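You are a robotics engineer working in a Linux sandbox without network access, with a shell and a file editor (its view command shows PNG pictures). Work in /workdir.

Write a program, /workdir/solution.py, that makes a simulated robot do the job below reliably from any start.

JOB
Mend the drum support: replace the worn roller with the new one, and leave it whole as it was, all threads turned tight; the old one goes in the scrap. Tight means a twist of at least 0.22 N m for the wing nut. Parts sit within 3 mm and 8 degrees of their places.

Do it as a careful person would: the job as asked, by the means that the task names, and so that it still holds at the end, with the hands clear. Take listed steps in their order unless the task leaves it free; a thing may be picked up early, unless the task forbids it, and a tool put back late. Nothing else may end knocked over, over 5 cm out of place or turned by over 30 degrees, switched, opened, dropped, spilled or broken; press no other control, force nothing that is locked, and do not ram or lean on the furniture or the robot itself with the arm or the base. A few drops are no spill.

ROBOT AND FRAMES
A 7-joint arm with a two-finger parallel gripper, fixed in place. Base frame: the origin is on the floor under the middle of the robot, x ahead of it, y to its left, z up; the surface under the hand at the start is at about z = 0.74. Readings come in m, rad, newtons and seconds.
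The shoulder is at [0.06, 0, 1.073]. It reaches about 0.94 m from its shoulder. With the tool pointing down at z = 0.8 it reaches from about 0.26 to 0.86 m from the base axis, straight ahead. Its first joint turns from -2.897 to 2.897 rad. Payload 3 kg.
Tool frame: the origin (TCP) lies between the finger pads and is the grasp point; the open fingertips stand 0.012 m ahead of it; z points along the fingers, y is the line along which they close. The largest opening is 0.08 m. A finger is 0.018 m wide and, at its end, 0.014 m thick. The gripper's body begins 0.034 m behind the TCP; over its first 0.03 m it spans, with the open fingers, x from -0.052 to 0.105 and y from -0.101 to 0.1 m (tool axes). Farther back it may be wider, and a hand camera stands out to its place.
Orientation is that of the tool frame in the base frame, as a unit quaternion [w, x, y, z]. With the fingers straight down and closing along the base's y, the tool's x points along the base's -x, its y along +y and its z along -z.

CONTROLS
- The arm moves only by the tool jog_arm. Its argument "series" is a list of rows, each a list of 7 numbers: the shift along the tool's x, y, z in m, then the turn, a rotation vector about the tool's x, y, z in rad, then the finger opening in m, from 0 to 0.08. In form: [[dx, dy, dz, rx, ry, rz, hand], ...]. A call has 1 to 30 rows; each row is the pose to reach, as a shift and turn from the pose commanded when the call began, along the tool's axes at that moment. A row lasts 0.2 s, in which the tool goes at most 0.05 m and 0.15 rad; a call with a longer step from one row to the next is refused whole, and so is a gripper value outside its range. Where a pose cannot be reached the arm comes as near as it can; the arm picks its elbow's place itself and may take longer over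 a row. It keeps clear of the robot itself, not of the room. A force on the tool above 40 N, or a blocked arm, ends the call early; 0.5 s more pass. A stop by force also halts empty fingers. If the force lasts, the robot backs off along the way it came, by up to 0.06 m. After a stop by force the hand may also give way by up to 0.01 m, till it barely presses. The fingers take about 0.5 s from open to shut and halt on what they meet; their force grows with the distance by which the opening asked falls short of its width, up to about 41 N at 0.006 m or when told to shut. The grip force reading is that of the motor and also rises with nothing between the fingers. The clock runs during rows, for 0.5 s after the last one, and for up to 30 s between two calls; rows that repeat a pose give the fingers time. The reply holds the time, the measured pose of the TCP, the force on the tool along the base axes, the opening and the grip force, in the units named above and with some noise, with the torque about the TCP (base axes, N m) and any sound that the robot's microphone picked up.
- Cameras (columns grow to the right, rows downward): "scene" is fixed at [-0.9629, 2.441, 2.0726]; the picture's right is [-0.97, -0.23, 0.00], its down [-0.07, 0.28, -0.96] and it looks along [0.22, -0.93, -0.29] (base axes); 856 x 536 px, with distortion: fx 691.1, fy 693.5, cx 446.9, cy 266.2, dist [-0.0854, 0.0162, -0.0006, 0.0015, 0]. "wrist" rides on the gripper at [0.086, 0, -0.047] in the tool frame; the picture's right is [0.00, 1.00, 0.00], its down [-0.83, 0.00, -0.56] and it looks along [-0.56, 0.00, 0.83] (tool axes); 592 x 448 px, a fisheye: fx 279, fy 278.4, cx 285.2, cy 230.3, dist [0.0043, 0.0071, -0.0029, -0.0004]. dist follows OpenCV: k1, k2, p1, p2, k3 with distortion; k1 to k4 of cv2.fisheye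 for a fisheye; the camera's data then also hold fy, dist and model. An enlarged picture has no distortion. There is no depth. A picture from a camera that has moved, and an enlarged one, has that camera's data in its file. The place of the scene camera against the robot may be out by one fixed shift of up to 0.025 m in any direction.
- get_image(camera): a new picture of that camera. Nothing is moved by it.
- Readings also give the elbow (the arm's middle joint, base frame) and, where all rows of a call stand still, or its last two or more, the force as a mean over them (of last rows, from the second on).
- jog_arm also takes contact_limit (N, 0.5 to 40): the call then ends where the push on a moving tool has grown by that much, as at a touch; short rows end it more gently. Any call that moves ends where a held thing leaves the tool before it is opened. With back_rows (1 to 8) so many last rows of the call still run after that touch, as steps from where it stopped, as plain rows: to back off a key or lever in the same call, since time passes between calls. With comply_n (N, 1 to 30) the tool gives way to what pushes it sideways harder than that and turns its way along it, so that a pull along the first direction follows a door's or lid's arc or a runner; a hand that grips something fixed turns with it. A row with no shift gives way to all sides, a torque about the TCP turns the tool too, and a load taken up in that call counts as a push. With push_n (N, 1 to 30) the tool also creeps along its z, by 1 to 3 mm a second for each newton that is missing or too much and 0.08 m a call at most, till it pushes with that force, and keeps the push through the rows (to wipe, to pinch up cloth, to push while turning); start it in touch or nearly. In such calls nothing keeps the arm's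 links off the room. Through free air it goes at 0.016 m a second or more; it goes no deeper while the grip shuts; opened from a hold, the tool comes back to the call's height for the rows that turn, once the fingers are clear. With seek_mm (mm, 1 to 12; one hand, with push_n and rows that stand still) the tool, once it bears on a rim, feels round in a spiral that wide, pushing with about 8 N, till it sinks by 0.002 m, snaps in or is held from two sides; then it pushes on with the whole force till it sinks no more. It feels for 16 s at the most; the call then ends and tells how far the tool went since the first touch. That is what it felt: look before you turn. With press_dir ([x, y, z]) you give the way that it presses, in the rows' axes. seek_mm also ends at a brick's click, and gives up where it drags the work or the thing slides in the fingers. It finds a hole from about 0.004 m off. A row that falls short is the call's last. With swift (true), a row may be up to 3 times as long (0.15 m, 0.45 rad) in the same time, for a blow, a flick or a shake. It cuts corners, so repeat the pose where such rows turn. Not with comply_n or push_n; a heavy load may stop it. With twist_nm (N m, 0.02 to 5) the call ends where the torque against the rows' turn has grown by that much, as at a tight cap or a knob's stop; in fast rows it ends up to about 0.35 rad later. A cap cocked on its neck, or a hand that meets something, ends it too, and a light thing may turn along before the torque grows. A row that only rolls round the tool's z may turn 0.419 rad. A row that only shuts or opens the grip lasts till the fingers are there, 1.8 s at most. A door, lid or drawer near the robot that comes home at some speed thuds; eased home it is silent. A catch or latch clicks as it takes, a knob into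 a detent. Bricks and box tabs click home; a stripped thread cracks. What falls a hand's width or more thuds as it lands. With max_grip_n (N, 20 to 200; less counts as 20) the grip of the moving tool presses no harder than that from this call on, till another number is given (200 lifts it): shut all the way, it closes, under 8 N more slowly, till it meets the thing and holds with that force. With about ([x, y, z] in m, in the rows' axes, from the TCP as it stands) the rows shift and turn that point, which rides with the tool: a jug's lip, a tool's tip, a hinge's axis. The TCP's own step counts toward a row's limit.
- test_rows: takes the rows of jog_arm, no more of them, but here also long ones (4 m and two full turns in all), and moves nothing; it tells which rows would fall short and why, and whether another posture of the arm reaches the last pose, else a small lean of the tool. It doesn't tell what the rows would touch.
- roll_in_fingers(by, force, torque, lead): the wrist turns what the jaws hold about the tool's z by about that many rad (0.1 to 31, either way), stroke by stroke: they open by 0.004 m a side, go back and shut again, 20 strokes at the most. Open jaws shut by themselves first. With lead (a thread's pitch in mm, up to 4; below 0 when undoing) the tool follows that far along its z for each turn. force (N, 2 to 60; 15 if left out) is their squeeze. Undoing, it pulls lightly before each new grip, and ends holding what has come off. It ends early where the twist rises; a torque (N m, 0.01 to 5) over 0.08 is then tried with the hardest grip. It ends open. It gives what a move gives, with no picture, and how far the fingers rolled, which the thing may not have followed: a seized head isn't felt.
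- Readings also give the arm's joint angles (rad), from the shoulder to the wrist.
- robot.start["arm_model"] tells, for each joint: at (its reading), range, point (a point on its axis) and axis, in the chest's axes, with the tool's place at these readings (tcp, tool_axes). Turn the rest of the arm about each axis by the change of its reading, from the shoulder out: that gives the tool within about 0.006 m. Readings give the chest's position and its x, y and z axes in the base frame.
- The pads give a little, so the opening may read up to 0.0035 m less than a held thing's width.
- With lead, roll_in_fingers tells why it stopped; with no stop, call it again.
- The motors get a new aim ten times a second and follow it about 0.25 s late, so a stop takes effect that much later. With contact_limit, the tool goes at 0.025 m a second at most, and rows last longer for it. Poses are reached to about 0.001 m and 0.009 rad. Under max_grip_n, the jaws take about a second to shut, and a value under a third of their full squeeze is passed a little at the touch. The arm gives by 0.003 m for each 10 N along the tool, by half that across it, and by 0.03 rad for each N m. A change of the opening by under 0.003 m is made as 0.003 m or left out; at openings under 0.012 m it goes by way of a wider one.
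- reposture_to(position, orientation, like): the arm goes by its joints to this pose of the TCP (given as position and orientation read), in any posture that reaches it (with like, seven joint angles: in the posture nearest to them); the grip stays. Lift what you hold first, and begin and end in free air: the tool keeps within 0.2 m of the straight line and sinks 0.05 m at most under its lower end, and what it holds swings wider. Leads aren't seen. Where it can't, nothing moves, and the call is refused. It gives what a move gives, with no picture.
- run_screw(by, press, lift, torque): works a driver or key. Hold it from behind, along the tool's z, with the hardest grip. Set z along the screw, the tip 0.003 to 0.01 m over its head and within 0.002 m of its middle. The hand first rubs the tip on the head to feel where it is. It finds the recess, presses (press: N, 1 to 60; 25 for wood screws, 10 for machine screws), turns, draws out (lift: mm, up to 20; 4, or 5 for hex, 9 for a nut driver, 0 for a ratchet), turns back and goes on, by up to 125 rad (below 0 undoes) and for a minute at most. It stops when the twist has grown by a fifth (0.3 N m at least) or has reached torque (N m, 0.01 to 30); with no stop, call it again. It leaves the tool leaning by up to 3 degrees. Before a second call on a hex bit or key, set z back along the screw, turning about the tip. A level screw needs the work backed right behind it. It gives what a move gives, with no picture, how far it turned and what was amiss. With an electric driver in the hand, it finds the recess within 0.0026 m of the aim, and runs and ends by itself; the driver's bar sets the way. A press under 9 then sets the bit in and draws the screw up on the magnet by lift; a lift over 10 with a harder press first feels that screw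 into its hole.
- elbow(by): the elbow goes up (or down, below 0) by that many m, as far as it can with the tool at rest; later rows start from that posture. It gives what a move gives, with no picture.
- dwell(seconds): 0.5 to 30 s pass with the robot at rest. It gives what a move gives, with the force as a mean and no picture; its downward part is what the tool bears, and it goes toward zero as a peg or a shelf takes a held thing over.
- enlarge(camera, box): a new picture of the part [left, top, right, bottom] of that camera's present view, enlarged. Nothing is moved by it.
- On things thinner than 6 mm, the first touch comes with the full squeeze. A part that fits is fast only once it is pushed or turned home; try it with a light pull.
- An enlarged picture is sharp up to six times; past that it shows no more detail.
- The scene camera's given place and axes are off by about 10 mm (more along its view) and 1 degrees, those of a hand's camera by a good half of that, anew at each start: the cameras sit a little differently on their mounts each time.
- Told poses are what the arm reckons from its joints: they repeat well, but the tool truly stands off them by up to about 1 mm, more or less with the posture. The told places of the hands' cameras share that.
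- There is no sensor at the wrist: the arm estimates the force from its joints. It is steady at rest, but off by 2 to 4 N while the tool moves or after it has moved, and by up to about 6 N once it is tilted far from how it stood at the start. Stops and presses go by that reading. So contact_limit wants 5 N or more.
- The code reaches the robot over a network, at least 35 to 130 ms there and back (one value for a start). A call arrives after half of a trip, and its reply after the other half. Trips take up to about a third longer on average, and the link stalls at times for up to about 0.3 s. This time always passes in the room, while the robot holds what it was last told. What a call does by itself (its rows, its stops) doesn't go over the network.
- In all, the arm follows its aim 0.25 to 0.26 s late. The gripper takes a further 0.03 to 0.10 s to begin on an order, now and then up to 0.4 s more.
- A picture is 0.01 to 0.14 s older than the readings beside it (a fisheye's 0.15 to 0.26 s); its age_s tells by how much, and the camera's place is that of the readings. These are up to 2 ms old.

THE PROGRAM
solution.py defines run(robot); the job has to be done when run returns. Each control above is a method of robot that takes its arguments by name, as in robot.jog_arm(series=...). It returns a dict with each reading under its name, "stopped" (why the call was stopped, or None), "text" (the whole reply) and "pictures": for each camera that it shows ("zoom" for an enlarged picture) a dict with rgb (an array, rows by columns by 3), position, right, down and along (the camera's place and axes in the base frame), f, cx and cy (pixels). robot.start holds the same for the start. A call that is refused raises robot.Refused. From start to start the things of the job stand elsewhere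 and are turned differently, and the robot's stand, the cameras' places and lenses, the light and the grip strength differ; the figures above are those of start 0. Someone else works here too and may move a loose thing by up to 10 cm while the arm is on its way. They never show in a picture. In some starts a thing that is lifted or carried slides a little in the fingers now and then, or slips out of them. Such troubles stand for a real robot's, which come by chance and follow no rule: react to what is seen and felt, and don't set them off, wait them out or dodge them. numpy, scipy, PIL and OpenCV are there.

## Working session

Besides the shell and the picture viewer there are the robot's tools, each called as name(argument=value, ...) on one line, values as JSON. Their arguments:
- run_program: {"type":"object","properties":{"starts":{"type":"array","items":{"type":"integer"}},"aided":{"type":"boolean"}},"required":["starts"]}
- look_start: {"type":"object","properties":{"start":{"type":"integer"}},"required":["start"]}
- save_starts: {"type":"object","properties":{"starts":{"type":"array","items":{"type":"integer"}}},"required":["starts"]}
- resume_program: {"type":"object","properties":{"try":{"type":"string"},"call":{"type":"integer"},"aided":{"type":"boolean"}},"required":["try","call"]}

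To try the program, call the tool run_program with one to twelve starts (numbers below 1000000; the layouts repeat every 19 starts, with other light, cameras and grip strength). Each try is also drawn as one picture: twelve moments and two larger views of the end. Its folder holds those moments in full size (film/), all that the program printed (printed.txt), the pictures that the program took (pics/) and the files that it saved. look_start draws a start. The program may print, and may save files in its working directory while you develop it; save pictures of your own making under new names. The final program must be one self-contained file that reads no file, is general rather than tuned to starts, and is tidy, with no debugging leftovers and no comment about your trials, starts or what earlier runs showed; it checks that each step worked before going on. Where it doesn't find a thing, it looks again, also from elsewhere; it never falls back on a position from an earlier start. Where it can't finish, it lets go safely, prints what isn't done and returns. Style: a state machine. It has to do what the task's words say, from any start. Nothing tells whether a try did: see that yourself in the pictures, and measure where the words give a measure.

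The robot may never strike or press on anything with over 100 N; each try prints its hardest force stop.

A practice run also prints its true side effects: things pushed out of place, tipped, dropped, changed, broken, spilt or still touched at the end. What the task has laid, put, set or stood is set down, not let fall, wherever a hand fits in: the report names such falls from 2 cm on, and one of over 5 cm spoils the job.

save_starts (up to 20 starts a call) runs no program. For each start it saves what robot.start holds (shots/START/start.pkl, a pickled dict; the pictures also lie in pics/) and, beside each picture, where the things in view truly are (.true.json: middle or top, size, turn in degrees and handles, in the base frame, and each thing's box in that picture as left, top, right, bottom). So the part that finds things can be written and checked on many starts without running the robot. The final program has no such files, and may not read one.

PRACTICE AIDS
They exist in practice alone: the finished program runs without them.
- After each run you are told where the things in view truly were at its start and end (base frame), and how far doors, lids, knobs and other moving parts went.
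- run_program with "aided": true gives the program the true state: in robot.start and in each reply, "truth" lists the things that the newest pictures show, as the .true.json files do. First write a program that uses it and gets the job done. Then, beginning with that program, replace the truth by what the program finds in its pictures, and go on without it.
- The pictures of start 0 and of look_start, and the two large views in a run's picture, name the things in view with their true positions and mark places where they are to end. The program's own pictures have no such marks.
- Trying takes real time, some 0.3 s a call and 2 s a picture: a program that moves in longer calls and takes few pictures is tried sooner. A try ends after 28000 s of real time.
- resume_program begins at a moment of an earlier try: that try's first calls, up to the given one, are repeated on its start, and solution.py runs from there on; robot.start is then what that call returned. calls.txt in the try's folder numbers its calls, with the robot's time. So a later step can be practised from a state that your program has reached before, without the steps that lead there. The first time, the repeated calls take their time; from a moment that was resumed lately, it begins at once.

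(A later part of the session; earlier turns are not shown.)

```bash
cd /workdir && cat src/3_view.py src/4_arm.py
```

```text
# ---------------------------------------------------------------- pictures

class View:
    """A picture of the hand camera; error is the camera's true pose in its told one."""

    def __init__(self, picture, error):
        self.rgb = picture["rgb"]
        self.told = np.eye(4)
        self.told[:3] = np.column_stack([picture[k] for k in ("right", "down", "along", "position")])
        self.error = error
        self.fingers = []
        self.focal = np.array([picture["f"], picture.get("fy", picture["f"])])
        self.centre = np.array([picture["cx"], picture["cy"]])
        self.dist = picture["dist"] if picture.get("model") == "fisheye" else None
        self.smooth = cv2.GaussianBlur(np.sqrt(self.rgb.astype(np.float32) + 8), (0, 0), 0.9)
        steps = np.linalg.norm(np.diff(self.smooth[::4], axis=1), axis=2)
        self.grain = max(0.012, float(np.percentile(steps[steps > 0], 40)))

    @property
    def eye(self):
        return (self.told @ self.error)[:3, 3]

    def project(self, points):
        p = apply(inv(self.told @ self.error), points)
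        if self.dist is None:
            return p[..., :2] / np.maximum(p[..., 2:], 1e-4) * self.focal + self.centre
        radius = np.linalg.norm(p[..., :2], axis=-1, keepdims=True) + 1e-12
        angle = np.arctan2(radius, p[..., 2:])
        bent = angle * (1 + sum(k * angle ** (2 * i + 2) for i, k in enumerate(self.dist)))
        return p[..., :2] * bent / radius * self.focal + self.centre

    def inside(self, pixels, margin=3):
        height, width = self.rgb.shape[:2]
        within = ((pixels >= margin) & (pixels < np.array([width, height]) - 1 - margin)).all(-1)
        return within if self.dist is None else within & (np.linalg.norm(pixels - self.centre, axis=-1) < width / 2.08)

    def scale(self, point):
        """Pixels to the mm at this point."""
        return self.focal[0] * MM / np.linalg.norm(point - self.eye)

    def edges(self, shape, T, others):
        """Indices of the edge points of a shape at T that neither the fingers nor the others hide."""
        shown = shape.outline(apply(inv(T), self.eye))
        for other, where in others + self.fingers:
            if where is not T:
                back = inv(where)
                shown = shown[~other.hides(apply(back @ T, shape.points[shown]), apply(back, self.eye))]
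        return shown


def sample(image, pixels):
    pixels = np.float32(pixels).clip(-1e4, 1e4)
    return cv2.remap(image, pixels[..., 0], pixels[..., 1], cv2.INTER_LINEAR, borderMode=cv2.BORDER_REPLICATE)


def grid(centre, axis):
    """Points of a level square round the centre, by x and y."""
    return np.stack(np.meshgrid(axis, axis, [0.0], indexing="ij"), -1)[:, :, 0] + centre


def edge_maps(view, points, cell, count=12):
    """For each of count directions, how much more of an edge runs that way than others at the points."""
    pixels = view.project(points)
    along_x, along_y = np.gradient(sample(view.smooth, pixels), axis=(0, 1))
    slope = along_x + 1j * along_y
    faint = 3 * view.grain * min(1.5, view.scale(points.mean((0, 1))) * cell / MM)
    field = (slope ** 2).sum(2) / ((abs(slope) ** 2).sum(2) + faint ** 2) * view.inside(pixels)
    maps = np.float32([np.maximum(0, -(field * np.exp(-2j * math.pi * k / count)).real) ** 2 for k in range(count)])
    maps = np.array([cv2.GaussianBlur(m, (0, 0), 1.3) for m in maps])
    return np.pad(maps - maps.mean(0), ((0, 0), (1, 1), (1, 1)))


def search(view, group, starts, radius, cell, others=()):
    """Slides a group of (shape, pose) pairs about level from each start pose.

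    Returns the poses at which its edges match those of the picture, the best first.
    """
    centre, eye = starts[0][:3, 3], view.eye
    half = radius + 1.5 * max(shape.radius for shape, _ in group) + 0.01
    maps = edge_maps(view, grid(centre, np.arange(-half, half, cell / 2)), cell / 2)
    shifts = np.arange(-round(radius / cell), round(radius / cell) + 1) * cell

    def cast(points):
        stretch = (eye[2] - centre[2]) / (eye[2] - points[:, 2:])
        return eye[:2] + (points[:, :2] - eye[:2]) * stretch - centre[:2] + half, stretch

    peaks = []
    for start in starts:
        placed = [(shape, start @ T) for shape, T in group]
        shown = [(shape, T, view.edges(shape, T, placed + list(others))) for shape, T in placed]
        points = np.vstack([apply(T, shape.points[i]) for shape, T, i in shown])
        tangents = np.vstack([shape.tangents[i] @ T[:3, :3].T for shape, T, i in shown])
        if len(points) < 20:
            continue
        every = slice(None, None, max(1, len(points) // 120))
        spots, stretch = cast(points[every])
        way = cast(points[every] + tangents[every] * MM)[0] - spots
        bins = np.round(np.arctan2(way[:, 1], way[:, 0]) / math.pi * len(maps)).astype(int) % len(maps)
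        rows, columns = (np.round((spots[:, [k]] + stretch * shifts) * 2 / cell + 1).astype(int)
                         .clip(0, maps.shape[1] - 1) for k in (0, 1))
        score = sum(maps[k][r][:, c] for k, r, c in zip(bins, rows, columns)) / len(bins)
        for i, j in np.argwhere((score == cv2.dilate(score, np.ones((9, 9)))) & (score > 0.5 * score.max())):
            peaks.append((score[i, j], shifted(start, (shifts[i], shifts[j], 0))))
    return sorted(peaks, key=lambda peak: -peak[0])


def find_edges(view, pixels, normals, reach):
    """Offsets (px) and strengths of the picture's edges across each model edge, the best three."""
    steps = np.arange(-math.ceil(reach) - 2, math.ceil(reach) + 2.5, 0.5)
    lines = pixels[:, None] + normals[:, None] * steps[None, :, None]
    side = normals[:, None, ::-1] * [1.5, -1.5]
    before, on, after = (sample(view.smooth, lines + k * side) for k in (-1, 0, 1))
    profile = (before + on + after) / 3
    across = np.linalg.norm(profile[:, 2:] - profile[:, :-2], axis=2)
    along = np.linalg.norm(after - before, axis=2)[:, 2:-2] / 3
    left, middle, right = across[:, :-2], across[:, 1:-1], across[:, 2:]
    peak = (middle > left) & (middle >= right) & (middle > 2.2 * along) & (middle > 2.5 * view.grain)
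    offsets = steps[2:-2] + 0.25 * (left - right) / np.minimum(left - 2 * middle + right, -1e-6) * peak
    strength = np.where(peak, middle / (middle + 6 * view.grain), 0)
    best = np.argsort(-strength * np.exp(-0.5 * (offsets / reach) ** 2), axis=1)[:, :3]
    return np.take_along_axis(offsets, best, 1), np.take_along_axis(strength, best, 1)


def fit(views, layout, spread, others=(), reaches=(2.5, 1.5, 0.8, 0.5)):
    """Fits parameters so that the edges of shapes fall on those of the pictures.

    layout(x) gives the (shape, pose) pairs to fit, and may set the views' camera error. spread is
    what is expected of each parameter and reaches (mm) are the search widths of the rounds.
    Returns the parameters and, for each view, the share of the edges that were found.
    """
    spread = np.asarray(spread, float)
    x = np.zeros(len(spread))
    for reach in reaches:
        matches = []
        targets = layout(x)
        for (number, view), (slot, (shape, T)) in itertools.product(enumerate(views), enumerate(targets)):
            shown = view.edges(shape, T, targets + list(others))
            points, scale = apply(T, shape.points[shown]), view.scale(apply(T, shape.middle))
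            pixels = view.project(points)
            ahead = view.project(points + shape.tangents[shown] @ T[:3, :3].T * 0.1 * MM) - pixels
            keep = view.inside(pixels) & (np.linalg.norm(ahead, axis=1) > 0.03 * scale)
            if keep.sum() > 15:
                normals = unit(ahead[keep])[:, ::-1] * [1, -1]
                offsets, strength = find_edges(view, pixels[keep], normals, max(2.0, reach * scale))
                found = (pixels[keep] * normals).sum(1)[:, None] + offsets
                matches.append((view, slot, shape.points[shown[keep]], normals, found, strength,
                                np.full(len(found), scale), np.full(len(found), number)))
        if not matches:
            return x, np.zeros(len(views))

        def across(x):
            placed = layout(x)
            return np.concatenate([(view.project(apply(placed[slot][1], points)) * normals).sum(1)
                                   for view, slot, points, normals, *_ in matches])

        found, strength, scale, numbers = (np.concatenate([m[k] for m in matches]) for k in (4, 5, 6, 7))
        start, at, scale = x, across(x), scale[:, None]
        slope = np.column_stack([(across(x + 1e-3 * step) - at) * 1e3 for step in np.diag(spread)]) / scale
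        for width in np.linspace(0.7, 0.35, 6) * reach:
            miss = (found - at[:, None]) / scale - (slope @ ((x - start) / spread))[:, None]
            pull = strength * np.exp(-0.5 * (miss / np.maximum(width, 0.6 / scale)) ** 2)
            pull = pull / np.maximum(pull.sum(1, keepdims=True), 1)
            weight, stiffness = pull.sum(1), 4 * width ** 2
            normal = slope.T @ (slope * weight[:, None]) + stiffness * np.eye(len(x))
            x = x + spread * np.linalg.solve(normal, slope.T @ (pull * miss).sum(1) - stiffness * x / spread)
    hit = ((abs(miss) < np.maximum(0.35, 1.0 / scale)) & (strength > 0)).any(1)
    return x, np.bincount(numbers, hit, len(views)) / np.maximum(70, np.bincount(numbers, minlength=len(views)))


LOOSE = [3 * MM] * 3 + [6 * DEG] * 3
STANDING = [3 * MM, 3 * MM, 0.1 * MM, 0.1 * DEG, 0.1 * DEG, 6 * DEG]


def refine(views, group, T, spread, others=(), reaches=(2.5, 1.5, 0.8, 0.5)):
    """The pose near T at which a group fits the views, and the least share of its edges found."""
    def moved(x):
        return shifted(turned(T, x[3:]), x[:3])

    x, shares = fit(views, lambda x: [(shape, moved(x) @ where) for shape, where in group], spread, others, reaches)
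    return moved(x), shares.min()


# ---------------------------------------------------------------- arm and camera

SHOULDER = np.array([0.06, 0.0, 1.073])
DOWN = pose(turn=(0, math.pi, 0))
FINGERTIPS = 0.012
WIDEST = 0.08
CLEAR_HEIGHT = TABLE + 0.11
STIFFNESS = 2100.0  # N/m, along the tool


class Mishap(Exception):
    """A step has gone wrong; it is tried again after a new look."""


class GiveUp(Exception):
    """The job cannot be finished."""


def bearing(point):
    return math.atan2(point[1] - SHOULDER[1], point[0] - SHOULDER[0])


def tool_pose(position, heading, pitch=0.0):
    """Fingers down, with the camera behind them on this heading; a pitch above zero raises the camera."""
    return flat(position, heading) @ DOWN @ pose(turn=(0, pitch, 0))


def lean_and_heading(tool):
    """The tool's lean from straight down, and its heading counted within the wrist's range."""
    lean = swing(-UP, tool[:3, 2])
    middle = bearing(tool[:3, 3]) + 45 * DEG
    return lean, middle + wrap(yaw_of(pose(turn=-lean) @ tool @ DOWN) - middle)


def wrist_turn(tool):
    return lean_and_heading(tool)[1] - bearing(tool[:3, 3])


def reachable(tool):
    wrist = tool[:3, 3] - 0.21 * tool[:3, 2] - SHOULDER
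    outward = tool[:2, 2] @ unit(wrist[:2])
    return (np.linalg.norm(wrist[:2]) > 0.24 and np.linalg.norm(wrist) < 0.79 and outward < 0.5
            and -108 * DEG < wrist_turn(tool) < 198 * DEG)


class Arm:
    """Moves the tool to poses in the base frame, keeping track of the pose last commanded."""

    def __init__(self, robot):
        self.robot = robot
        self.read(robot.start)
        self.aim = self.pose
        self.opening = WIDEST
        self.holding = False
        self.idle_force = self.force

    def read(self, reply):
        w, x, y, z = reply["orientation"]
        self.pose = pose(reply["position"], Rotation.from_quat([x, y, z, w]).as_rotvec())
        self.gap = reply["finger_gap"]
        self.force = np.array(reply["force"])
        self.twist = reply["wrist_torque"][2]
        self.text = reply["text"]

    @property
    def push(self):
        """How much harder the tool bears down than it did in free air."""
        return self.force[2] - self.idle_force[2]

    def jog(self, path, **options):
        """One call through these poses; tells whether it ran without a stop."""
        rows, turn = [], np.zeros(3)
        for T in path:
            step = inv(self.aim) @ T
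            before, turn = turn, rotvec(step)
            if turn @ before < -4:
                turn = turn - 2 * math.pi * unit(turn)
            rows.append([float(value) for value in (*step[:3, 3], *turn, self.opening)])
        reply = self.robot.jog_arm(series=rows, **options)
        self.read(reply)
        as_told = not (reply["stopped"] or "out of reach" in self.text or "push_n" in options)
        self.aim = path[-1] if as_told else self.pose
        if self.holding and self.gap < 0.004:
            self.holding = False
            raise Mishap("it has slipped out of the fingers")
        if reply["stopped"] and not options:
            raise Mishap("the arm has met something")
        return not reply["stopped"]

    def move(self, goal, step=0.04, turn_step=0.14, **options):
        """Straight to the goal; tells whether it got there without a stop."""
        (lean, heading), (last_lean, last_heading) = lean_and_heading(self.aim), lean_and_heading(goal)
        start, way = self.aim[:3, 3], goal[:3, 3] - self.aim[:3, 3]
        turn = np.linalg.norm(last_lean - lean) + abs(last_heading - heading)
        count = math.ceil(max(np.linalg.norm(way) / step, turn / turn_step) - 1e-3)
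        path = [pose(start + way * share, lean + (last_lean - lean) * share)
                @ tool_pose((0, 0, 0), heading + (last_heading - heading) * share)
                for share in np.linspace(0, 1, count + 1)[1:]]
        return all(self.jog(path[k:k + 24], **options) for k in range(0, count, 24))

    def travel(self, goal, height=CLEAR_HEIGHT):
        """Up, over at no less than this height, and down."""
        self.move(at_height(self.aim, max(height, self.aim[2, 3])))
        self.move(at_height(goal, max(height, goal[2, 3])))
        self.aim = self.pose if self.miss(self.aim) > 1 * MM else self.aim
        self.move(goal)

    def miss(self, goal):
        return np.linalg.norm(self.pose[:3, 3] - goal[:3, 3]) + 0.1 * np.linalg.norm(rotvec(inv(self.pose) @ goal))

    def settle(self, goal):
        """Goes to a near goal in free air and corrects what is left."""
        self.move(goal, step=0.01)
        if self.miss(goal) > 1.2 * MM:
            self.aim = self.pose
            self.move(goal, step=0.01)
        self.idle_force = self.force

    def lower(self, goal, step=2 * MM):
        """Gently to the goal, or till the tool touches something; tells how far above it that is."""
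        for _ in range(3):
            if self.move(goal, step=step, contact_limit=6) or self.push > 6:
                break
        return self.pose[2, 3] - goal[2, 3]

    def press(self, newtons, **options):
        self.jog([self.aim] * 12, push_n=newtons, **options)

    def ease(self):
        """Takes the push off whatever the tool bears on."""
        for _ in range(3):
            if self.push < 4:
                break
            self.jog([shifted(self.aim, UP * min(0.012, (self.push - 1) / STIFFNESS))])
        self.aim = self.pose

    def set_fingers(self, opening):
        self.opening, self.holding = opening, False
        self.jog([self.aim])

    def roll(self, heading, turn_step=0.4, **options):
        """Turns the upright tool on the spot; tells whether it got there without a stop."""
        return self.move(tool_pose(self.aim[:3, 3], heading), turn_step=turn_step, **options)

    def comes_up(self):
        """Whether the gripped thing follows a light pull."""
        start, height = self.aim, self.pose[2, 3]
        self.move(shifted(start, 4 * MM * UP))
        if self.pose[2, 3] - height > 2.5 * MM:
            return True
        self.move(start)
        return False

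    def mean_twist(self):
        twists = []
        for _ in range(4):
            self.jog([self.aim] * 2)
            twists.append(self.twist)
        return np.mean(twists)


class Camera:
    """The hand camera; error is its true pose in the told one, once that has been measured."""

    def __init__(self, arm):
        self.arm = arm
        self.error = np.eye(4)
        self.lens = View(arm.robot.start["pictures"]["wrist"], self.error)
        self.mount = inv(arm.pose) @ self.lens.told

    def take(self, target=None, radius=None):
        """A picture once the arm is at rest, enlarged round the target if a radius is given."""
        arm = self.arm
        time.sleep(0.5)
        if radius is None:
            reply = arm.robot.get_image(camera="wrist")
        else:
            self.lens.told, self.lens.error = arm.pose @ self.mount, self.error
            size = np.array(self.lens.rgb.shape[1::-1])
            middle = self.lens.project(target).clip(30, size - 30)
            half = max(50, radius / MM * self.lens.scale(target))
            corners = np.array([middle - half, middle + half]).clip(0, size)
            reply = arm.robot.enlarge(camera="wrist", box=[int(c) for c in corners.ravel()])
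        view = View(reply["pictures"]["wrist" if radius is None else "zoom"], self.error)
        arm.pose = view.told @ inv(self.mount)
        view.fingers = [(hand(round(arm.gap / MM)), arm.pose)]
        return view

    def stand(self, target, turn, height, back):
        """The tool pose with the camera this high over the target and this far before it, or as near as it gets."""
        tool = tool_pose(target + height * UP, bearing(target) + turn)
        tool = shifted(tool, back * tool[:3, 0] - tool[:3, :3] @ self.mount[:3, 3])
        tool = at_height(tool, max(tool[2, 3], CLEAR_HEIGHT))
        out, way = apart(tool[:3, 3], SHOULDER), flat((0, 0, 0), bearing(tool[:3, 3]))[:3, 0]
        farthest = math.sqrt(0.78 ** 2 - (tool[2, 3] + 0.21 - SHOULDER[2]) ** 2)
        return shifted(tool, way * (np.clip(out, 0.28, farthest) - out))


class TableMap:
    """How far each place is from anything on the table but the known things; below zero within it."""

    CELL = 0.004
    HALF = 0.5

    def __init__(self, view, plate, known):
        self.centre = plate[:3, 3]
        points = grid(self.centre, np.arange(-self.HALF, self.HALF, self.CELL))
        pixels = view.project(points)
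        colour = cv2.GaussianBlur(sample(view.smooth, pixels), (0, 0), 1)
        colour /= colour.sum(2, keepdims=True)
        before_plate = (abs(apply(inv(plate), points)[..., :2] - (-0.11, 0)) < (0.05, 0.15)).all(2)
        bare = np.linalg.norm(colour - np.median(colour[before_plate], 0), axis=2) < 0.01
        covered = np.zeros(bare.size, bool)
        for shape, T in known:
            covered |= shape.hides(apply(inv(T), points.reshape(-1, 3)), apply(inv(T), view.eye))
        covered = cv2.dilate(np.uint8(covered).reshape(bare.shape), np.ones((5, 5))) > 0
        taken = cv2.morphologyEx(np.uint8(~(bare & view.inside(pixels) | covered)), cv2.MORPH_OPEN, np.ones((3, 3)))
        self.cells = self.CELL * (cv2.distanceTransform(1 - taken, cv2.DIST_L2, 5)
                                  - cv2.distanceTransform(taken, cv2.DIST_L2, 5))

    def room(self, points):
        index = np.round((points - self.centre + self.HALF) / self.CELL).astype(int).clip(0, len(self.cells) - 1)
        return self.cells[index[..., 0], index[..., 1]]

    def overlap(self, bodies):
        """How far the bodies may reach down into unknown things, which are taken to rise from their borders."""
        points = np.vstack([apply(T, shape.points[::3]) for shape, T in bodies])
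        tops = np.interp(-self.room(points), (0, 0.015, 0.17), (0, 0.06, 0.3))
        return max(0.0, (TABLE + tops - points[:, 2]).max())
```

```bash
cd /workdir && cat src/5_scene.py
```

```text
# ---------------------------------------------------------------- what is where

SUPPORT = [(PLATE, np.eye(4))] + [(shape, at @ SEATS[shape]) for at in STATIONS for shape in (ROLLER, BRACE)]
STACK = [(POSTS, np.eye(4)), (ROLLER, SEATS[ROLLER]), (BRACE, SEATS[BRACE])]
STACK_LEVELS = [0.004, 0.012, 0.022, 0.03, 0.036, 0.044, 0.051, 0.058, 0.065]
MEASURING_LOOKS = [(0, 0.17, 0.07), (90, 0.15, 0.03), (90, 0.11, 0.13), (0, 0.11, 0.13), (-90, 0.15, 0.03),
                   (-90, 0.11, 0.11)]
GOOD_SHARE = 0.55


def distinct(peaks, count):
    """The first poses of a search that differ from each other."""
    poses = []
    for _, T in peaks:
        if all(np.linalg.norm(T[:3, 3] - other[:3, 3]) > 0.008 or (T[:3, :3] * other[:3, :3]).sum() < 2.8
               for other in poses):
            poses.append(T)
            if len(poses) == count:
                break
    return poses


def warmth(view, shape, T, others):
    """How much redder than green the picture is just within the edges of a shape."""
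    points = np.vstack([shape.middle, shape.points[view.edges(shape, T, others)]])
    red, green, _ = sample(view.rgb, view.project(apply(T, 0.9 * points + 0.1 * shape.middle))[None])[0].T + 10.0
    return float(np.median((red - green) / (red + green)))


class Scene:
    """Finds the support and the loose things, and keeps what is known of them."""

    def __init__(self, camera):
        self.camera = camera
        self.worn, self.new = roller("worn roller", (0.08, 1)), roller("new roller", (-1, 0.08))
        self.clip, self.brace, self.nut, self.tray = clip(), brace(), wing_nut(), scrap_tray()
        self.things = [self.worn, self.new, self.clip, self.brace, self.nut, self.tray]
        self.plate = self.station = self.table = None
        self.worn_side = 0
        self.fixed = []

    def others(self, thing=None):
        """All known shapes but this thing's, with their poses."""
        return self.fixed + [(other.shape, other.pose) for other in self.things if not (other is thing or other.lost)]

    def look(self, target, turn, height, back, radius=None):
        tool = self.camera.stand(target, turn, height, back)
        if self.table is not None:
            tool = shifted(tool, self.table.overlap(hand_at(tool, WIDEST)) * UP)
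        self.camera.arm.travel(tool)
        return self.camera.take(target, radius)

    def overlook(self, plate, radius=None):
        return self.look(plate[:3, 3], 0, 0.38, 0.13, radius)

    def find_support(self, heading):
        """Looks for the support on this heading, and for the side on which its roller is worn."""
        way = spun(heading)[:3, 0]
        self.camera.arm.travel(tool_pose(0.55 * way + 1.08 * UP, heading, -0.3))
        turns = [spun(yaw * DEG) for yaw in range(0, 360, 3)]
        starts = [shifted(T, 0.6 * way + TABLE * UP) for T in turns]
        for guess in distinct(search(self.camera.take(), SUPPORT, starts, 0.42, 0.005), 2):
            view = self.overlook(guess, 0.36)
            peaks = search(view, SUPPORT, [shifted(T, guess[:3, 3]) for T in turns], 0.2, 0.003)
            if peaks and peaks[0][0] > 0.24:
                self.plate = at_height(levelled(refine([view], SUPPORT, peaks[0][1], LOOSE, (), (6, 4, 2, 1))[0]), TABLE)
                braces = [(BRACE, self.plate @ at @ SEATS[BRACE]) for at in STATIONS]
                warm = [warmth(view, ROLLER, self.plate @ at @ SEATS[ROLLER], braces) for at in STATIONS]
                self.worn_side = int(np.argmax(warm))
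                self.station = self.plate @ STATIONS[self.worn_side]
                if abs(warm[0] - warm[1]) > 0.05:
                    return True
        return False

    def measure_station(self):
        """Measures the worn roller's station and the camera's mounting together, from several sides."""
        middle = np.array([0.015, 0, 0.05])
        starts = [self.station @ spun(yaw * DEG) for yaw in range(-6, 7, 2)]
        views, seen = [], []
        for turn, height, back in MEASURING_LOOKS:
            view = self.look(apply(self.station, middle), turn * DEG, height, back, 0.065)
            fits = [refine([view], STACK, T, LOOSE, (), (4, 2.5, 1.5, 0.8))
                    for T in distinct(search(view, STACK, starts, 0.022, MM), 3)]
            T, share = max(fits, key=lambda f: f[1], default=(None, 0))
            if share > 0.45:
                views.append(view)
                seen.append(T)
        if len(views) < 4:
            return False
        rows = np.vstack([np.hstack([np.eye(3)[:, :2], -view.told[:3, :3]]) for view in views])
        rough = np.linalg.lstsq(rows, np.concatenate([apply(T, middle) - (TABLE + middle[2]) * UP for T in seen]),
                                rcond=None)[0]
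        yaw = np.angle(sum(np.exp(1j * yaw_of(T)) for T in seen))

        def station(x):
            return flat(np.array([*rough[:2], TABLE]) + x[6:9], yaw + x[9]) @ pose(-middle * (1, 1, 0))

        def layout(x):
            for view in views:
                view.error = pose(rough[2:] + x[:3], x[3:6])
            return [(shape, station(x) @ T) for shape, T in STACK]

        x, shares = fit(views, layout, [5 * MM] * 3 + [0.7 * DEG] * 3 + [5 * MM, 5 * MM, 0.3 * MM, 2 * DEG],
                        (), (3, 2.5, 1.5, 0.8, 0.5))
        if np.median(shares) < 0.45:
            return False
        self.camera.error, self.station = pose(rough[2:] + x[:3], x[3:6]), station(x)
        self.plate = self.station @ inv(STATIONS[self.worn_side])
        sound = self.plate @ STATIONS[1 - self.worn_side]
        self.fixed = [(PLATE, self.plate), (POSTS, self.station), (POSTS, sound)]
        self.fixed += [(shape, sound @ T) for shape, T in SEATS.items()]
        for part in (self.worn, self.clip, self.brace, self.nut):
            part.pose, part.lost = self.station @ SEATS[part.shape], False
        return True

    def map_table(self):
        view = self.overlook(self.plate)
        self.table = TableMap(view, self.plate, self.others())
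        return view

    def matches(self, thing, view, starts, radius, cell, tries, spread=LOOSE):
        """Poses at which the thing fits the view, the best first."""
        others = self.others(thing)
        twins = [T[:3, 3] for shape, T in self.fixed if shape is thing.shape]
        found = []
        for T in distinct(search(view, thing.alone, starts, radius, cell, others if radius < 0.02 else ()), tries):
            T, share = refine([view], thing.alone, T, spread, others, (max(2.5, 2 * cell / MM), 2, 1.2, 0.6))
            if (share > GOOD_SHARE and thing.warmth[0] < warmth(view, thing.shape, T, others) < thing.warmth[1]
                    and all(apart(T[:3, 3], twin) > 0.02 for twin in twins)
                    and self.table.room(T[:3, 3]) > -thing.shape.radius - 0.01):
                found.append((share, T))
        return distinct(sorted(found, key=lambda f: -f[0]), 3)

    def confirm(self, thing, guess):
        """The pose of the thing from two close looks, if it lies near the guess."""
        middle, radius = apply(guess, thing.shape.middle), thing.shape.radius + 0.025
        height = max(0.15, 2.2 * thing.shape.radius)
        first = self.look(middle, 0, height, 0.05, radius)
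        turns = thing.yaws(thing.rests[0][1] * DEG) if tilt_of(guess) < 10 * DEG else (-0.15, 0, 0.15)
        found = self.matches(thing, first, [turned(guess, yaw * UP) for yaw in turns], 0.015, MM, 5)
        for turn in (90 * DEG, -90 * DEG) if found else ():
            second = self.look(apply(found[0], thing.shape.middle), turn, 0.85 * height, 0.08, radius)
            T, share = refine([first, second], thing.alone, found[0], LOOSE, self.others(thing), (4, 2.5, 1.5, 0.8, 0.5))
            if share > GOOD_SHARE:
                return T
        return None

    def sightings(self, thing):
        """Poses at which the thing may lie, from ever wider looks round where it was."""
        def sweep(place, turn):
            view = self.look(place, turn, 0.24, 0.05, 0.15)
            return self.matches(thing, view, thing.resting(place, [TABLE + 2 * MM]), 0.12, 1.2 * MM, 60)

        shaft = self.station[:3, 3]
        last = shaft if thing.pose is None else np.array([*thing.middle[:2], TABLE])
        if not thing.lost:
            yield thing.pose
        if thing.pose is not None:
            if apart(last, shaft) < 0.1:
                view = self.look(shaft + 0.04 * UP, 0, 0.16, 0.03, 0.085)
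                yield from self.matches(thing, view, thing.resting(shaft, np.add(STACK_LEVELS, TABLE)), 0.05, MM, 60)
            yield from sweep(last, 0)
        view = self.map_table()
        yield from self.matches(thing, view, thing.resting(self.plate[:3, 3], [TABLE]), 0.45, 3 * MM, 40)
        places = grid(last, np.arange(-2, 3) * 0.18).reshape(-1, 3)
        for place in sorted(places, key=lambda place: apart(place, last)):
            if self.table.room(place) > -0.02 and 0.25 < apart(place, SHOULDER) < 0.9:
                yield from sweep(place, 70 * DEG)

    def locate(self, thing):
        for guess in self.sightings(thing):
            T = self.confirm(thing, guess)
            if T is not None:
                self.note(thing, T)
                return
        raise GiveUp(f"the {thing.name} cannot be found")

    def note(self, thing, T):
        """Takes a measured pose over; a thing seen on its seat or flat on the table is put exactly there."""
        if thing.pose is not None:
            T = thing.like(T, thing.pose)
        thing.pose, thing.lost = T, False
        if self.seated(thing):
            seat = self.station @ SEATS[thing.shape]
            thing.pose = seat if thing is self.brace else flat(seat[:3, 3], yaw_of(T))
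        elif self.on_table(thing):
            thing.pose = at_height(levelled(T), TABLE)

    def seated(self, part):
        return (part.shape in SEATS and tilt_of(part.pose) < 6 * DEG
                and np.linalg.norm(part.pose[:3, 3] - (self.station @ SEATS[part.shape])[:3, 3]) < 2.8 * MM)

    def on_table(self, thing):
        return (tilt_of(thing.pose) < 6 * DEG and abs(thing.pose[2, 3] - TABLE) < 3 * MM
                and clearance([(thing.shape, shifted(thing.pose, -2 * MM * UP))], self.others(thing)) > 0)

    def in_tray(self, part):
        middle = apply(inv(self.tray.pose), part.middle)
        return abs(middle[:2]).max() < 0.05 and lowest(part.shape, part.pose) < TABLE + 0.008

    def on_stud(self, part):
        return apart(part.pose[:3, 3], self.station[:3, 3]) < 4 * MM and tilt_of(part.pose) < 30 * DEG

    def free_places(self, part):
        """Places on the bare table with room to stand a part, the handiest first."""
        places = grid(self.station[:3, 3], np.arange(-0.4, 0.4, 0.02)).reshape(-1, 3)
        out = np.linalg.norm(places[:, :2] - SHOULDER[:2], axis=1)
        free = (self.table.room(places) > 0.07) & (out > 0.36) & (out < 0.72)
        for shape, T in self.others(part):
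            free &= shape.distance(apply(inv(T), places + 2 * MM * UP)) > 0.07
        effort = np.linalg.norm(places - self.station[:3, 3], axis=1) + 0.5 * out
        return places[free][np.argsort(effort[free])]
```

```bash
cd /workdir && cat src/6_job.py
```

```text
# ---------------------------------------------------------------- choosing how to hold and place

TIP_CLEARANCE = 2.8 * MM
PITCH_RANGE = (-22 * DEG, 55 * DEG)


@dataclass
class Grip:
    """The tool's pose in the frame of the part it holds, and the part's width there."""
    tool: np.ndarray
    width: float
    regular: bool = True

    @property
    def opening(self):
        return min(WIDEST, self.width + 0.02)

    @property
    def level_pitch(self):
        """The tool's pitch at which the part is upright."""
        up = self.tool[2, :3]
        return math.atan2(up[0], -up[2])

    def carrying(self, shape, place, heading, pitch):
        """The tool pose that has the part's middle over the place and its lowest point on it."""
        tool = tool_pose((0, 0, 0), heading, pitch)
        part = tool @ inv(self.tool)
        return shifted(tool, place - apply(part, shape.middle) * (1, 1, 0) - lowest(shape, part) * UP)


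def awkwardness(scene, part, tool, opening):
    """A cost for having the hand here; infinite if it is out of reach or would hit something known."""
    if not reachable(tool):
        return math.inf
    bodies = hand_at(tool, opening)
    room = clearance(bodies, scene.others(part))
    if room < MM or min(lowest(shape, T) for shape, T in bodies) < TABLE - MM:
        return math.inf
    return 0.3 * abs(wrist_turn(tool)) + 1.5 * max(0.0, 1 - room / 0.01) + 15 * scene.table.overlap(bodies)


def easiest(scene, part, options):
    """Of the (cost, tool pose, opening, result) options, the result that is cheapest with its awkwardness."""
    best, least = None, math.inf
    for cost, tool, opening, result in sorted(options, key=lambda option: option[0] + 0.3 * abs(wrist_turn(option[1]))):
        if cost + 0.3 * abs(wrist_turn(tool)) >= least:
            break
        cost += awkwardness(scene, part, tool, opening)
        if cost < least:
            best, least = result, cost
    return best


def grip_options(part, floor):
    """The ways to take a part as it lies, with the fingertips kept above the floor."""
    lying = tilt_of(part.pose) > 45 * DEG
    for hold, side, pitch in itertools.product(part.holds, (0, 180), (0, -10, 10, -20, 20, 35, 50)):
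        closing = (part.pose @ spun((hold.angle + side) * DEG))[:3, 0]
        if abs(closing[2]) > 0.6:
            continue
        middle = apply(part.pose, np.multiply(hold.middle, MM))
        tool = tool_pose(middle, math.atan2(closing[1], closing[0]) - 90 * DEG, pitch * DEG) @ pose(-FINGERTIPS * UP)
        rise = floor + (0 if lying else TIP_CLEARANCE) - lowest(hand(0), tool)
        if rise > 4.5 * MM:
            continue
        tool = shifted(tool, max(rise, -6 * MM if lying else 0) * UP)
        grip = Grip(inv(part.pose) @ tool, hold.width, not hold.spare and pitch == 0 and tilt_of(part.pose) < 4 * DEG)
        left_tilted = tilt_of(tool_pose((0, 0, 0), 0, np.clip(grip.level_pitch, *PITCH_RANGE)) @ inv(grip.tool))
        cost = (not grip.regular) + 0.3 * hold.spare + abs(pitch * DEG) + 5 * left_tilted + abs(closing[2])
        if part.seat is not None and part.shape is not ROLLER and not reachable(part.seat @ grip.tool):
            cost += 0.8
        yield cost, tool, grip.opening, grip


# ---------------------------------------------------------------- the state machine

THREAD_PITCH = 1 * MM
THREAD_LENGTH = 6 * MM
TIGHTENING_TURN = 20 * DEG
TIGHT_TWIST = 0.5
STROKE = (-80 * DEG, 100 * DEG)
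PAST_WINGS = 0.05
TRIES = 8


class State(Enum):
    SURVEY = auto()
    MEASURE = auto()
    NEXT_STEP = auto()
    CHECK = auto()
    PICK = auto()
    UNSCREW = auto()
    LIFT = auto()
    PARK = auto()
    SCRAP = auto()
    SEAT = auto()
    SNAP = auto()
    TIGHTEN = auto()
    RELEASE = auto()
    FINISH = auto()
    END = auto()


class Job:
    """Each state is the method of its name, which returns the next state."""

    def __init__(self, robot):
        self.robot = robot
        self.arm = Arm(robot)
        self.camera = Camera(self.arm)
        self.scene = scene = Scene(self.camera)
        self.steps = [(scene.nut, State.PARK), (scene.brace, State.PARK), (scene.clip, State.PARK),
                      (scene.worn, State.SCRAP), (scene.new, State.SEAT), (scene.clip, State.SEAT),
                      (scene.brace, State.SEAT), (scene.nut, State.SEAT)]
        self.headings = [22 * DEG, -25 * DEG, 70 * DEG, 10 * DEG]
        self.grip = None
        self.tries = self.mishaps = 0

    @property
    def part(self):
        return self.steps[0][0]

    @property
    def goal(self):
        return self.steps[0][1]

    def run(self):
        state = State.SURVEY
        try:
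            while state is not State.END:
                try:
                    state = getattr(self, state.name.lower())()
                except Mishap as mishap:
                    state = self.recover(mishap)
        except (GiveUp, Mishap, self.robot.Refused) as reason:
            self.give_up(reason)

    def survey(self):
        while self.headings:
            if self.scene.find_support(self.headings.pop(0)):
                return State.MEASURE
        raise GiveUp("the drum support with its worn roller cannot be found")

    def measure(self):
        if not self.scene.measure_station():
            return State.SURVEY
        self.scene.locate(self.scene.tray)
        self.scene.locate(self.scene.new)
        return State.NEXT_STEP

    def next_step(self):
        if not self.steps:
            return State.FINISH
        self.tries = self.mishaps = 0
        if self.goal is State.PARK:
            self.scene.map_table()
        return State.CHECK

    def check(self):
        """Looks where the step's part is: the step is done, or the part has to be picked up."""
        scene, part = self.scene, self.part
        scene.locate(part)
        if part.seat is None and scene.seated(part):
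            part.seat = part.pose
        if {State.PARK: scene.on_table(part),
                State.SCRAP: scene.in_tray(part),
                State.SEAT: scene.seated(part) and part.fast}[self.goal]:
            self.steps.pop(0)
            return State.NEXT_STEP
        self.tries += 1
        if self.tries > TRIES:
            raise GiveUp(f"the {part.name} will not go where it should")
        return State.PICK

    def pick(self):
        arm, scene, part = self.arm, self.scene, self.part
        threaded = part is scene.nut and scene.on_stud(part)
        floor = highest(BRACE, scene.brace.pose) if threaded else 0
        self.grip = grip = easiest(scene, part, grip_options(part, max(floor, lowest(part.shape, part.pose))))
        if grip is None:
            raise GiveUp(f"the hand cannot get at the {part.name}")
        arm.opening = grip.opening
        arm.travel(shifted(part.pose @ grip.tool, 0.035 * UP))
        if not scene.seated(part):
            view = self.camera.take(part.middle, part.shape.radius + 0.02)
            found = scene.matches(part, view, [part.pose], 0.006, MM, 2, STANDING)
            if not found:
                raise Mishap("it is not where it was")
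            part.pose = part.like(found[0], part.pose)
        tool = part.pose @ grip.tool
        arm.settle(shifted(tool, 0.022 * UP))
        if arm.lower(tool) > 2.5 * MM:
            raise Mishap("the fingers have landed on something")
        arm.ease()
        arm.set_fingers(0)
        if abs(arm.gap + 1.5 * MM - grip.width) > 4.5 * MM:
            raise Mishap("the fingers have not closed on it properly")
        return State.UNSCREW if threaded else State.LIFT

    def stroke_ends(self):
        return np.add(STROKE, bearing(self.scene.station[:3, 3]))

    def regrip_nut(self, heading, height):
        arm = self.arm
        arm.set_fingers(PAST_WINGS)
        arm.roll(heading)
        arm.settle(tool_pose((*self.scene.station[:2, 3], height), heading))
        arm.set_fingers(0)
        if arm.gap < 0.007:
            raise Mishap("it is not on the stud")

    def unscrew(self):
        """Turns the nut by half turns till it follows a light pull."""
        arm, nut = self.arm, self.part
        first, last = self.stroke_ends()
        height, seat = arm.aim[2, 3], (self.scene.station @ SEATS[NUT])[2, 3]
        risen = nut.pose[2, 3] - seat
        while risen < THREAD_LENGTH - 1.5 * MM or not arm.comes_up():
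            if risen > THREAD_LENGTH + 4 * MM:
                raise Mishap("it does not come off")
            risen += (last - lean_and_heading(arm.aim)[1]) / (2 * math.pi) * THREAD_PITCH
            arm.roll(last)
            self.regrip_nut(first, height)
        self.grip.tool = shifted(self.grip.tool, (nut.pose[2, 3] - seat - THREAD_LENGTH) * UP)
        return State.LIFT

    def lift(self):
        arm, part = self.arm, self.part
        arm.holding = part.lost = True
        part.fast = part.shape not in (CLIP, NUT)
        arm.move(shifted(arm.aim, 0.02 * UP), step=3 * MM)
        return self.goal if self.grip.regular else State.PARK

    def carry(self, tool):
        """Takes the held part to this tool pose, just clear of what lies along the way."""
        arm, shape = self.arm, self.part.shape
        way = np.linspace(arm.pose[:3, 3], tool[:3, 3], 20)
        tops = [highest(other, T) for other, T in self.scene.others() if other is not PLATE
                and min(apart(point, apply(T, other.middle)) for point in way) < other.radius + 0.07]
        hang = max(T[2, 3] - lowest(shape, T @ inv(self.grip.tool)) for T in (arm.pose, tool))
        height = max([TABLE + 0.035] + tops) + 0.008 + max(hang, 0.015)
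        arm.move(at_height(arm.aim, max(height, arm.aim[2, 3])), step=0.015)
        arm.travel(tool, height)

    def see_grip(self):
        """Measures how the part sits in the fingers now."""
        arm, part = self.arm, self.part
        view = self.camera.take(apply(arm.pose @ inv(self.grip.tool), part.shape.middle), part.shape.radius + 0.012)
        held = arm.pose @ inv(self.grip.tool)
        spread = [2 * MM] * 3 + [3 * DEG] * 3
        fits = [refine([view], part.alone, shifted(held, -sunk * UP), spread) for sunk in (0, 4 * MM, 8 * MM)]
        T, share = max(fits, key=lambda f: f[1])
        if share > 0.45:
            self.grip.tool = inv(T) @ arm.pose

    def set_down(self, tool):
        """Lowers the held part till it rests; tells whether that was where the tool pose has it."""
        arm = self.arm
        arm.settle(shifted(tool, 0.012 * UP))
        if arm.lower(shifted(tool, -6 * MM * UP)) < 0.014:
            return True
        arm.move(shifted(arm.aim, 0.03 * UP))
        return False

    def park(self):
        """Stands the part on a free place, as upright as the hand can lean."""
        scene, part, grip = self.scene, self.part, self.grip
        places = scene.free_places(part)
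        while len(places):
            pitch = np.clip(grip.level_pitch, *PITCH_RANGE)
            options = [(0.05 * rank, grip.carrying(part.shape, place, heading, pitch), grip.opening, (place, heading))
                       for rank, place in enumerate(places[:80:2])
                       for heading in bearing(place) + np.arange(-90, 91, 45) * DEG]
            choice = easiest(scene, part, options)
            if choice is None:
                break
            self.carry(shifted(grip.carrying(part.shape, *choice, pitch), 0.025 * UP))
            self.see_grip()
            if abs(grip.level_pitch - pitch) > 4 * DEG:
                pitch = np.clip(grip.level_pitch, *PITCH_RANGE)
            if self.set_down(grip.carrying(part.shape, *choice, pitch)):
                return State.RELEASE
            places = places[np.linalg.norm(places - choice[0], axis=1) > 0.09]
        raise GiveUp(f"there is no room to put the {part.name} down")

    def tool_in_tray(self):
        grip, tray = self.grip, self.scene.tray.pose
        options = []
        for x, y, turn, pitch in itertools.product((0, -0.02, 0.02), (0, -0.02, 0.02), range(0, 360, 45),
                                                   (0, -4, -8, -12, -18)):
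            tool = grip.carrying(ROLLER, apply(tray, (x, y, 0.004)), yaw_of(tray) + turn * DEG, pitch * DEG)
            options.append((10 * math.hypot(x, y) - 0.06 * pitch, tool, grip.width + 0.008, tool))
        tool = easiest(self.scene, self.part, options)
        if tool is None:
            raise GiveUp("the hand cannot get into the scrap tray")
        return tool

    def scrap(self):
        scene, tray = self.scene, self.scene.tray
        self.carry(at_height(self.tool_in_tray(), CLEAR_HEIGHT))
        view = self.camera.take()
        view.fingers.append((ROLLER, self.arm.pose @ inv(self.grip.tool)))
        found = scene.matches(tray, view, tray.resting(tray.middle, [TABLE]), 0.12, 2 * MM, 5, STANDING)
        if found:
            scene.note(tray, found[0])
        else:
            scene.locate(tray)
        tool = self.tool_in_tray()
        self.carry(shifted(tool, 0.04 * UP))
        return State.RELEASE if self.set_down(tool) else State.PARK

    def seat_pose(self):
        """Where the part is to go onto the shaft: as it was, or else turned so that it looks the same."""
        scene, part, grip = self.scene, self.part, self.grip
        place = scene.station @ SEATS[part.shape] if part.seat is None else part.seat
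        if part is scene.nut:
            place = place @ flat(THREAD_LENGTH * UP, TIGHTENING_TURN)
        options = []
        for turn in range(0, 360, max(15, part.rests[0][1])):
            T = place @ spun(turn * DEG)
            tool = T @ grip.tool
            cost = 5 * (wrist_turn(tool) < 10 * DEG) if part is scene.nut else 2 * (turn > 0 and part is not scene.new)
            options.append((cost, tool, grip.opening, T))
        return easiest(scene, part, options)

    def seat(self):
        """Slides the part down the shaft, feeling for the way where it catches."""
        arm, part, grip = self.arm, self.part, self.grip
        place = self.seat_pose()
        if place is None:
            return State.PARK
        over_stud = (highest(POSTS, self.scene.station) + 0.008 - place[2, 3]) * UP
        self.carry(shifted(place @ grip.tool, over_stud))
        if part.shape is ROLLER:
            place = flat(place[:3, 3], yaw_of(arm.pose @ inv(grip.tool)))
        self.see_grip()
        if abs(grip.level_pitch) > 7 * DEG:
            return State.PARK
        tool = tool_pose((0, 0, 0), lean_and_heading(place @ grip.tool)[1])
        tool = shifted(tool, place[:3, 3] - (tool @ inv(grip.tool))[:3, 3])
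        arm.settle(shifted(tool, over_stud))
        arm.lower(shifted(tool, -3 * MM * UP), step=3 * MM)
        for _ in range(4):
            if arm.pose[2, 3] - tool[2, 3] < 3 * MM:
                return {CLIP: State.SNAP, NUT: State.TIGHTEN}.get(part.shape, State.RELEASE)
            arm.press(10, seek_mm=3)
        raise Mishap("it does not go onto the shaft")

    def snap(self):
        """Presses the clip into its groove."""
        arm = self.arm
        arm.press(29)
        heard = "snap" in arm.text
        arm.ease()
        if not heard and arm.comes_up():
            raise Mishap("it has not snapped in")
        self.part.fast = True
        return State.RELEASE

    def is_tight(self):
        """Turns on in small steps; tells whether the nut resists with the full twist."""
        arm = self.arm
        for _ in range(6):
            if arm.mean_twist() > TIGHT_TWIST:
                return True
            arm.roll(lean_and_heading(arm.aim)[1] - 4 * DEG)
        return False

    def tighten(self):
        """Runs the nut down by half turns till it is tight."""
        arm, nut = self.arm, self.part
        first, last = self.stroke_ends()
        height = highest(BRACE, self.scene.brace.pose) + TIP_CLEARANCE + FINGERTIPS
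        for _ in range(20):
            while not arm.roll(first, 0.2, twist_nm=0.45):
                if self.is_tight():
                    nut.fast = True
                    return State.RELEASE
                if lean_and_heading(arm.aim)[1] < first:
                    break
            if arm.holding and arm.comes_up():
                raise Mishap("it has not caught the thread")
            nut.pose, nut.lost = self.scene.station @ SEATS[NUT], False
            self.regrip_nut(lean_and_heading(arm.aim)[1] + math.pi, height)
        raise Mishap("it does not get tight")

    def release(self):
        arm, part = self.arm, self.part
        arm.ease()
        if arm.holding:
            part.pose, part.lost = arm.pose @ inv(self.grip.tool), False
        arm.set_fingers(min(WIDEST, self.grip.width + 0.01))
        arm.move(shifted(arm.aim, 0.03 * UP), step=0.01)
        return State.CHECK

    def finish(self):
        self.withdraw()
        print("The new roller is fitted and made fast; the worn one is in the scrap tray.")
        return State.END

    def withdraw(self):
        self.arm.move(at_height(self.arm.aim, max(self.arm.aim[2, 3], TABLE + 0.28)))

    def recover(self, mishap):
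        """Frees the hand after a mishap: a part that is still held is stood down and taken anew."""
        arm = self.arm
        print(f"{self.part.name}: {mishap}")
        self.mishaps += 1
        if self.mishaps > TRIES:
            raise GiveUp(f"too much has gone wrong with the {self.part.name}")
        if self.scene.table is None:
            return State.SURVEY
        if arm.holding:
            arm.ease()
            return State.PARK
        if self.part.lost:
            self.part.pose = arm.pose @ inv(self.grip.tool)
        arm.set_fingers(max(arm.opening, self.grip.opening if self.grip else 0))
        return State.CHECK

    def give_up(self, reason):
        """Lets go of what is held on the first thing below, and says what is left to do."""
        arm = self.arm
        try:
            if arm.holding:
                arm.lower(at_height(arm.aim, TABLE), step=3 * MM)
                arm.ease()
            arm.set_fingers(max(arm.opening, min(WIDEST, arm.gap + 0.01)))
            self.withdraw()
        except (Mishap, self.robot.Refused) as trouble:
            print(f"Could not withdraw: {trouble}")
        doing = {State.PARK: "taking off", State.SCRAP: "scrapping", State.SEAT: "fitting"}
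        print(f"Stopped, as {reason}. Not done:", "; ".join(f"{doing[goal]} the {part.name}" for part, goal in self.steps))


def run(robot):
    Job(robot).run()
```

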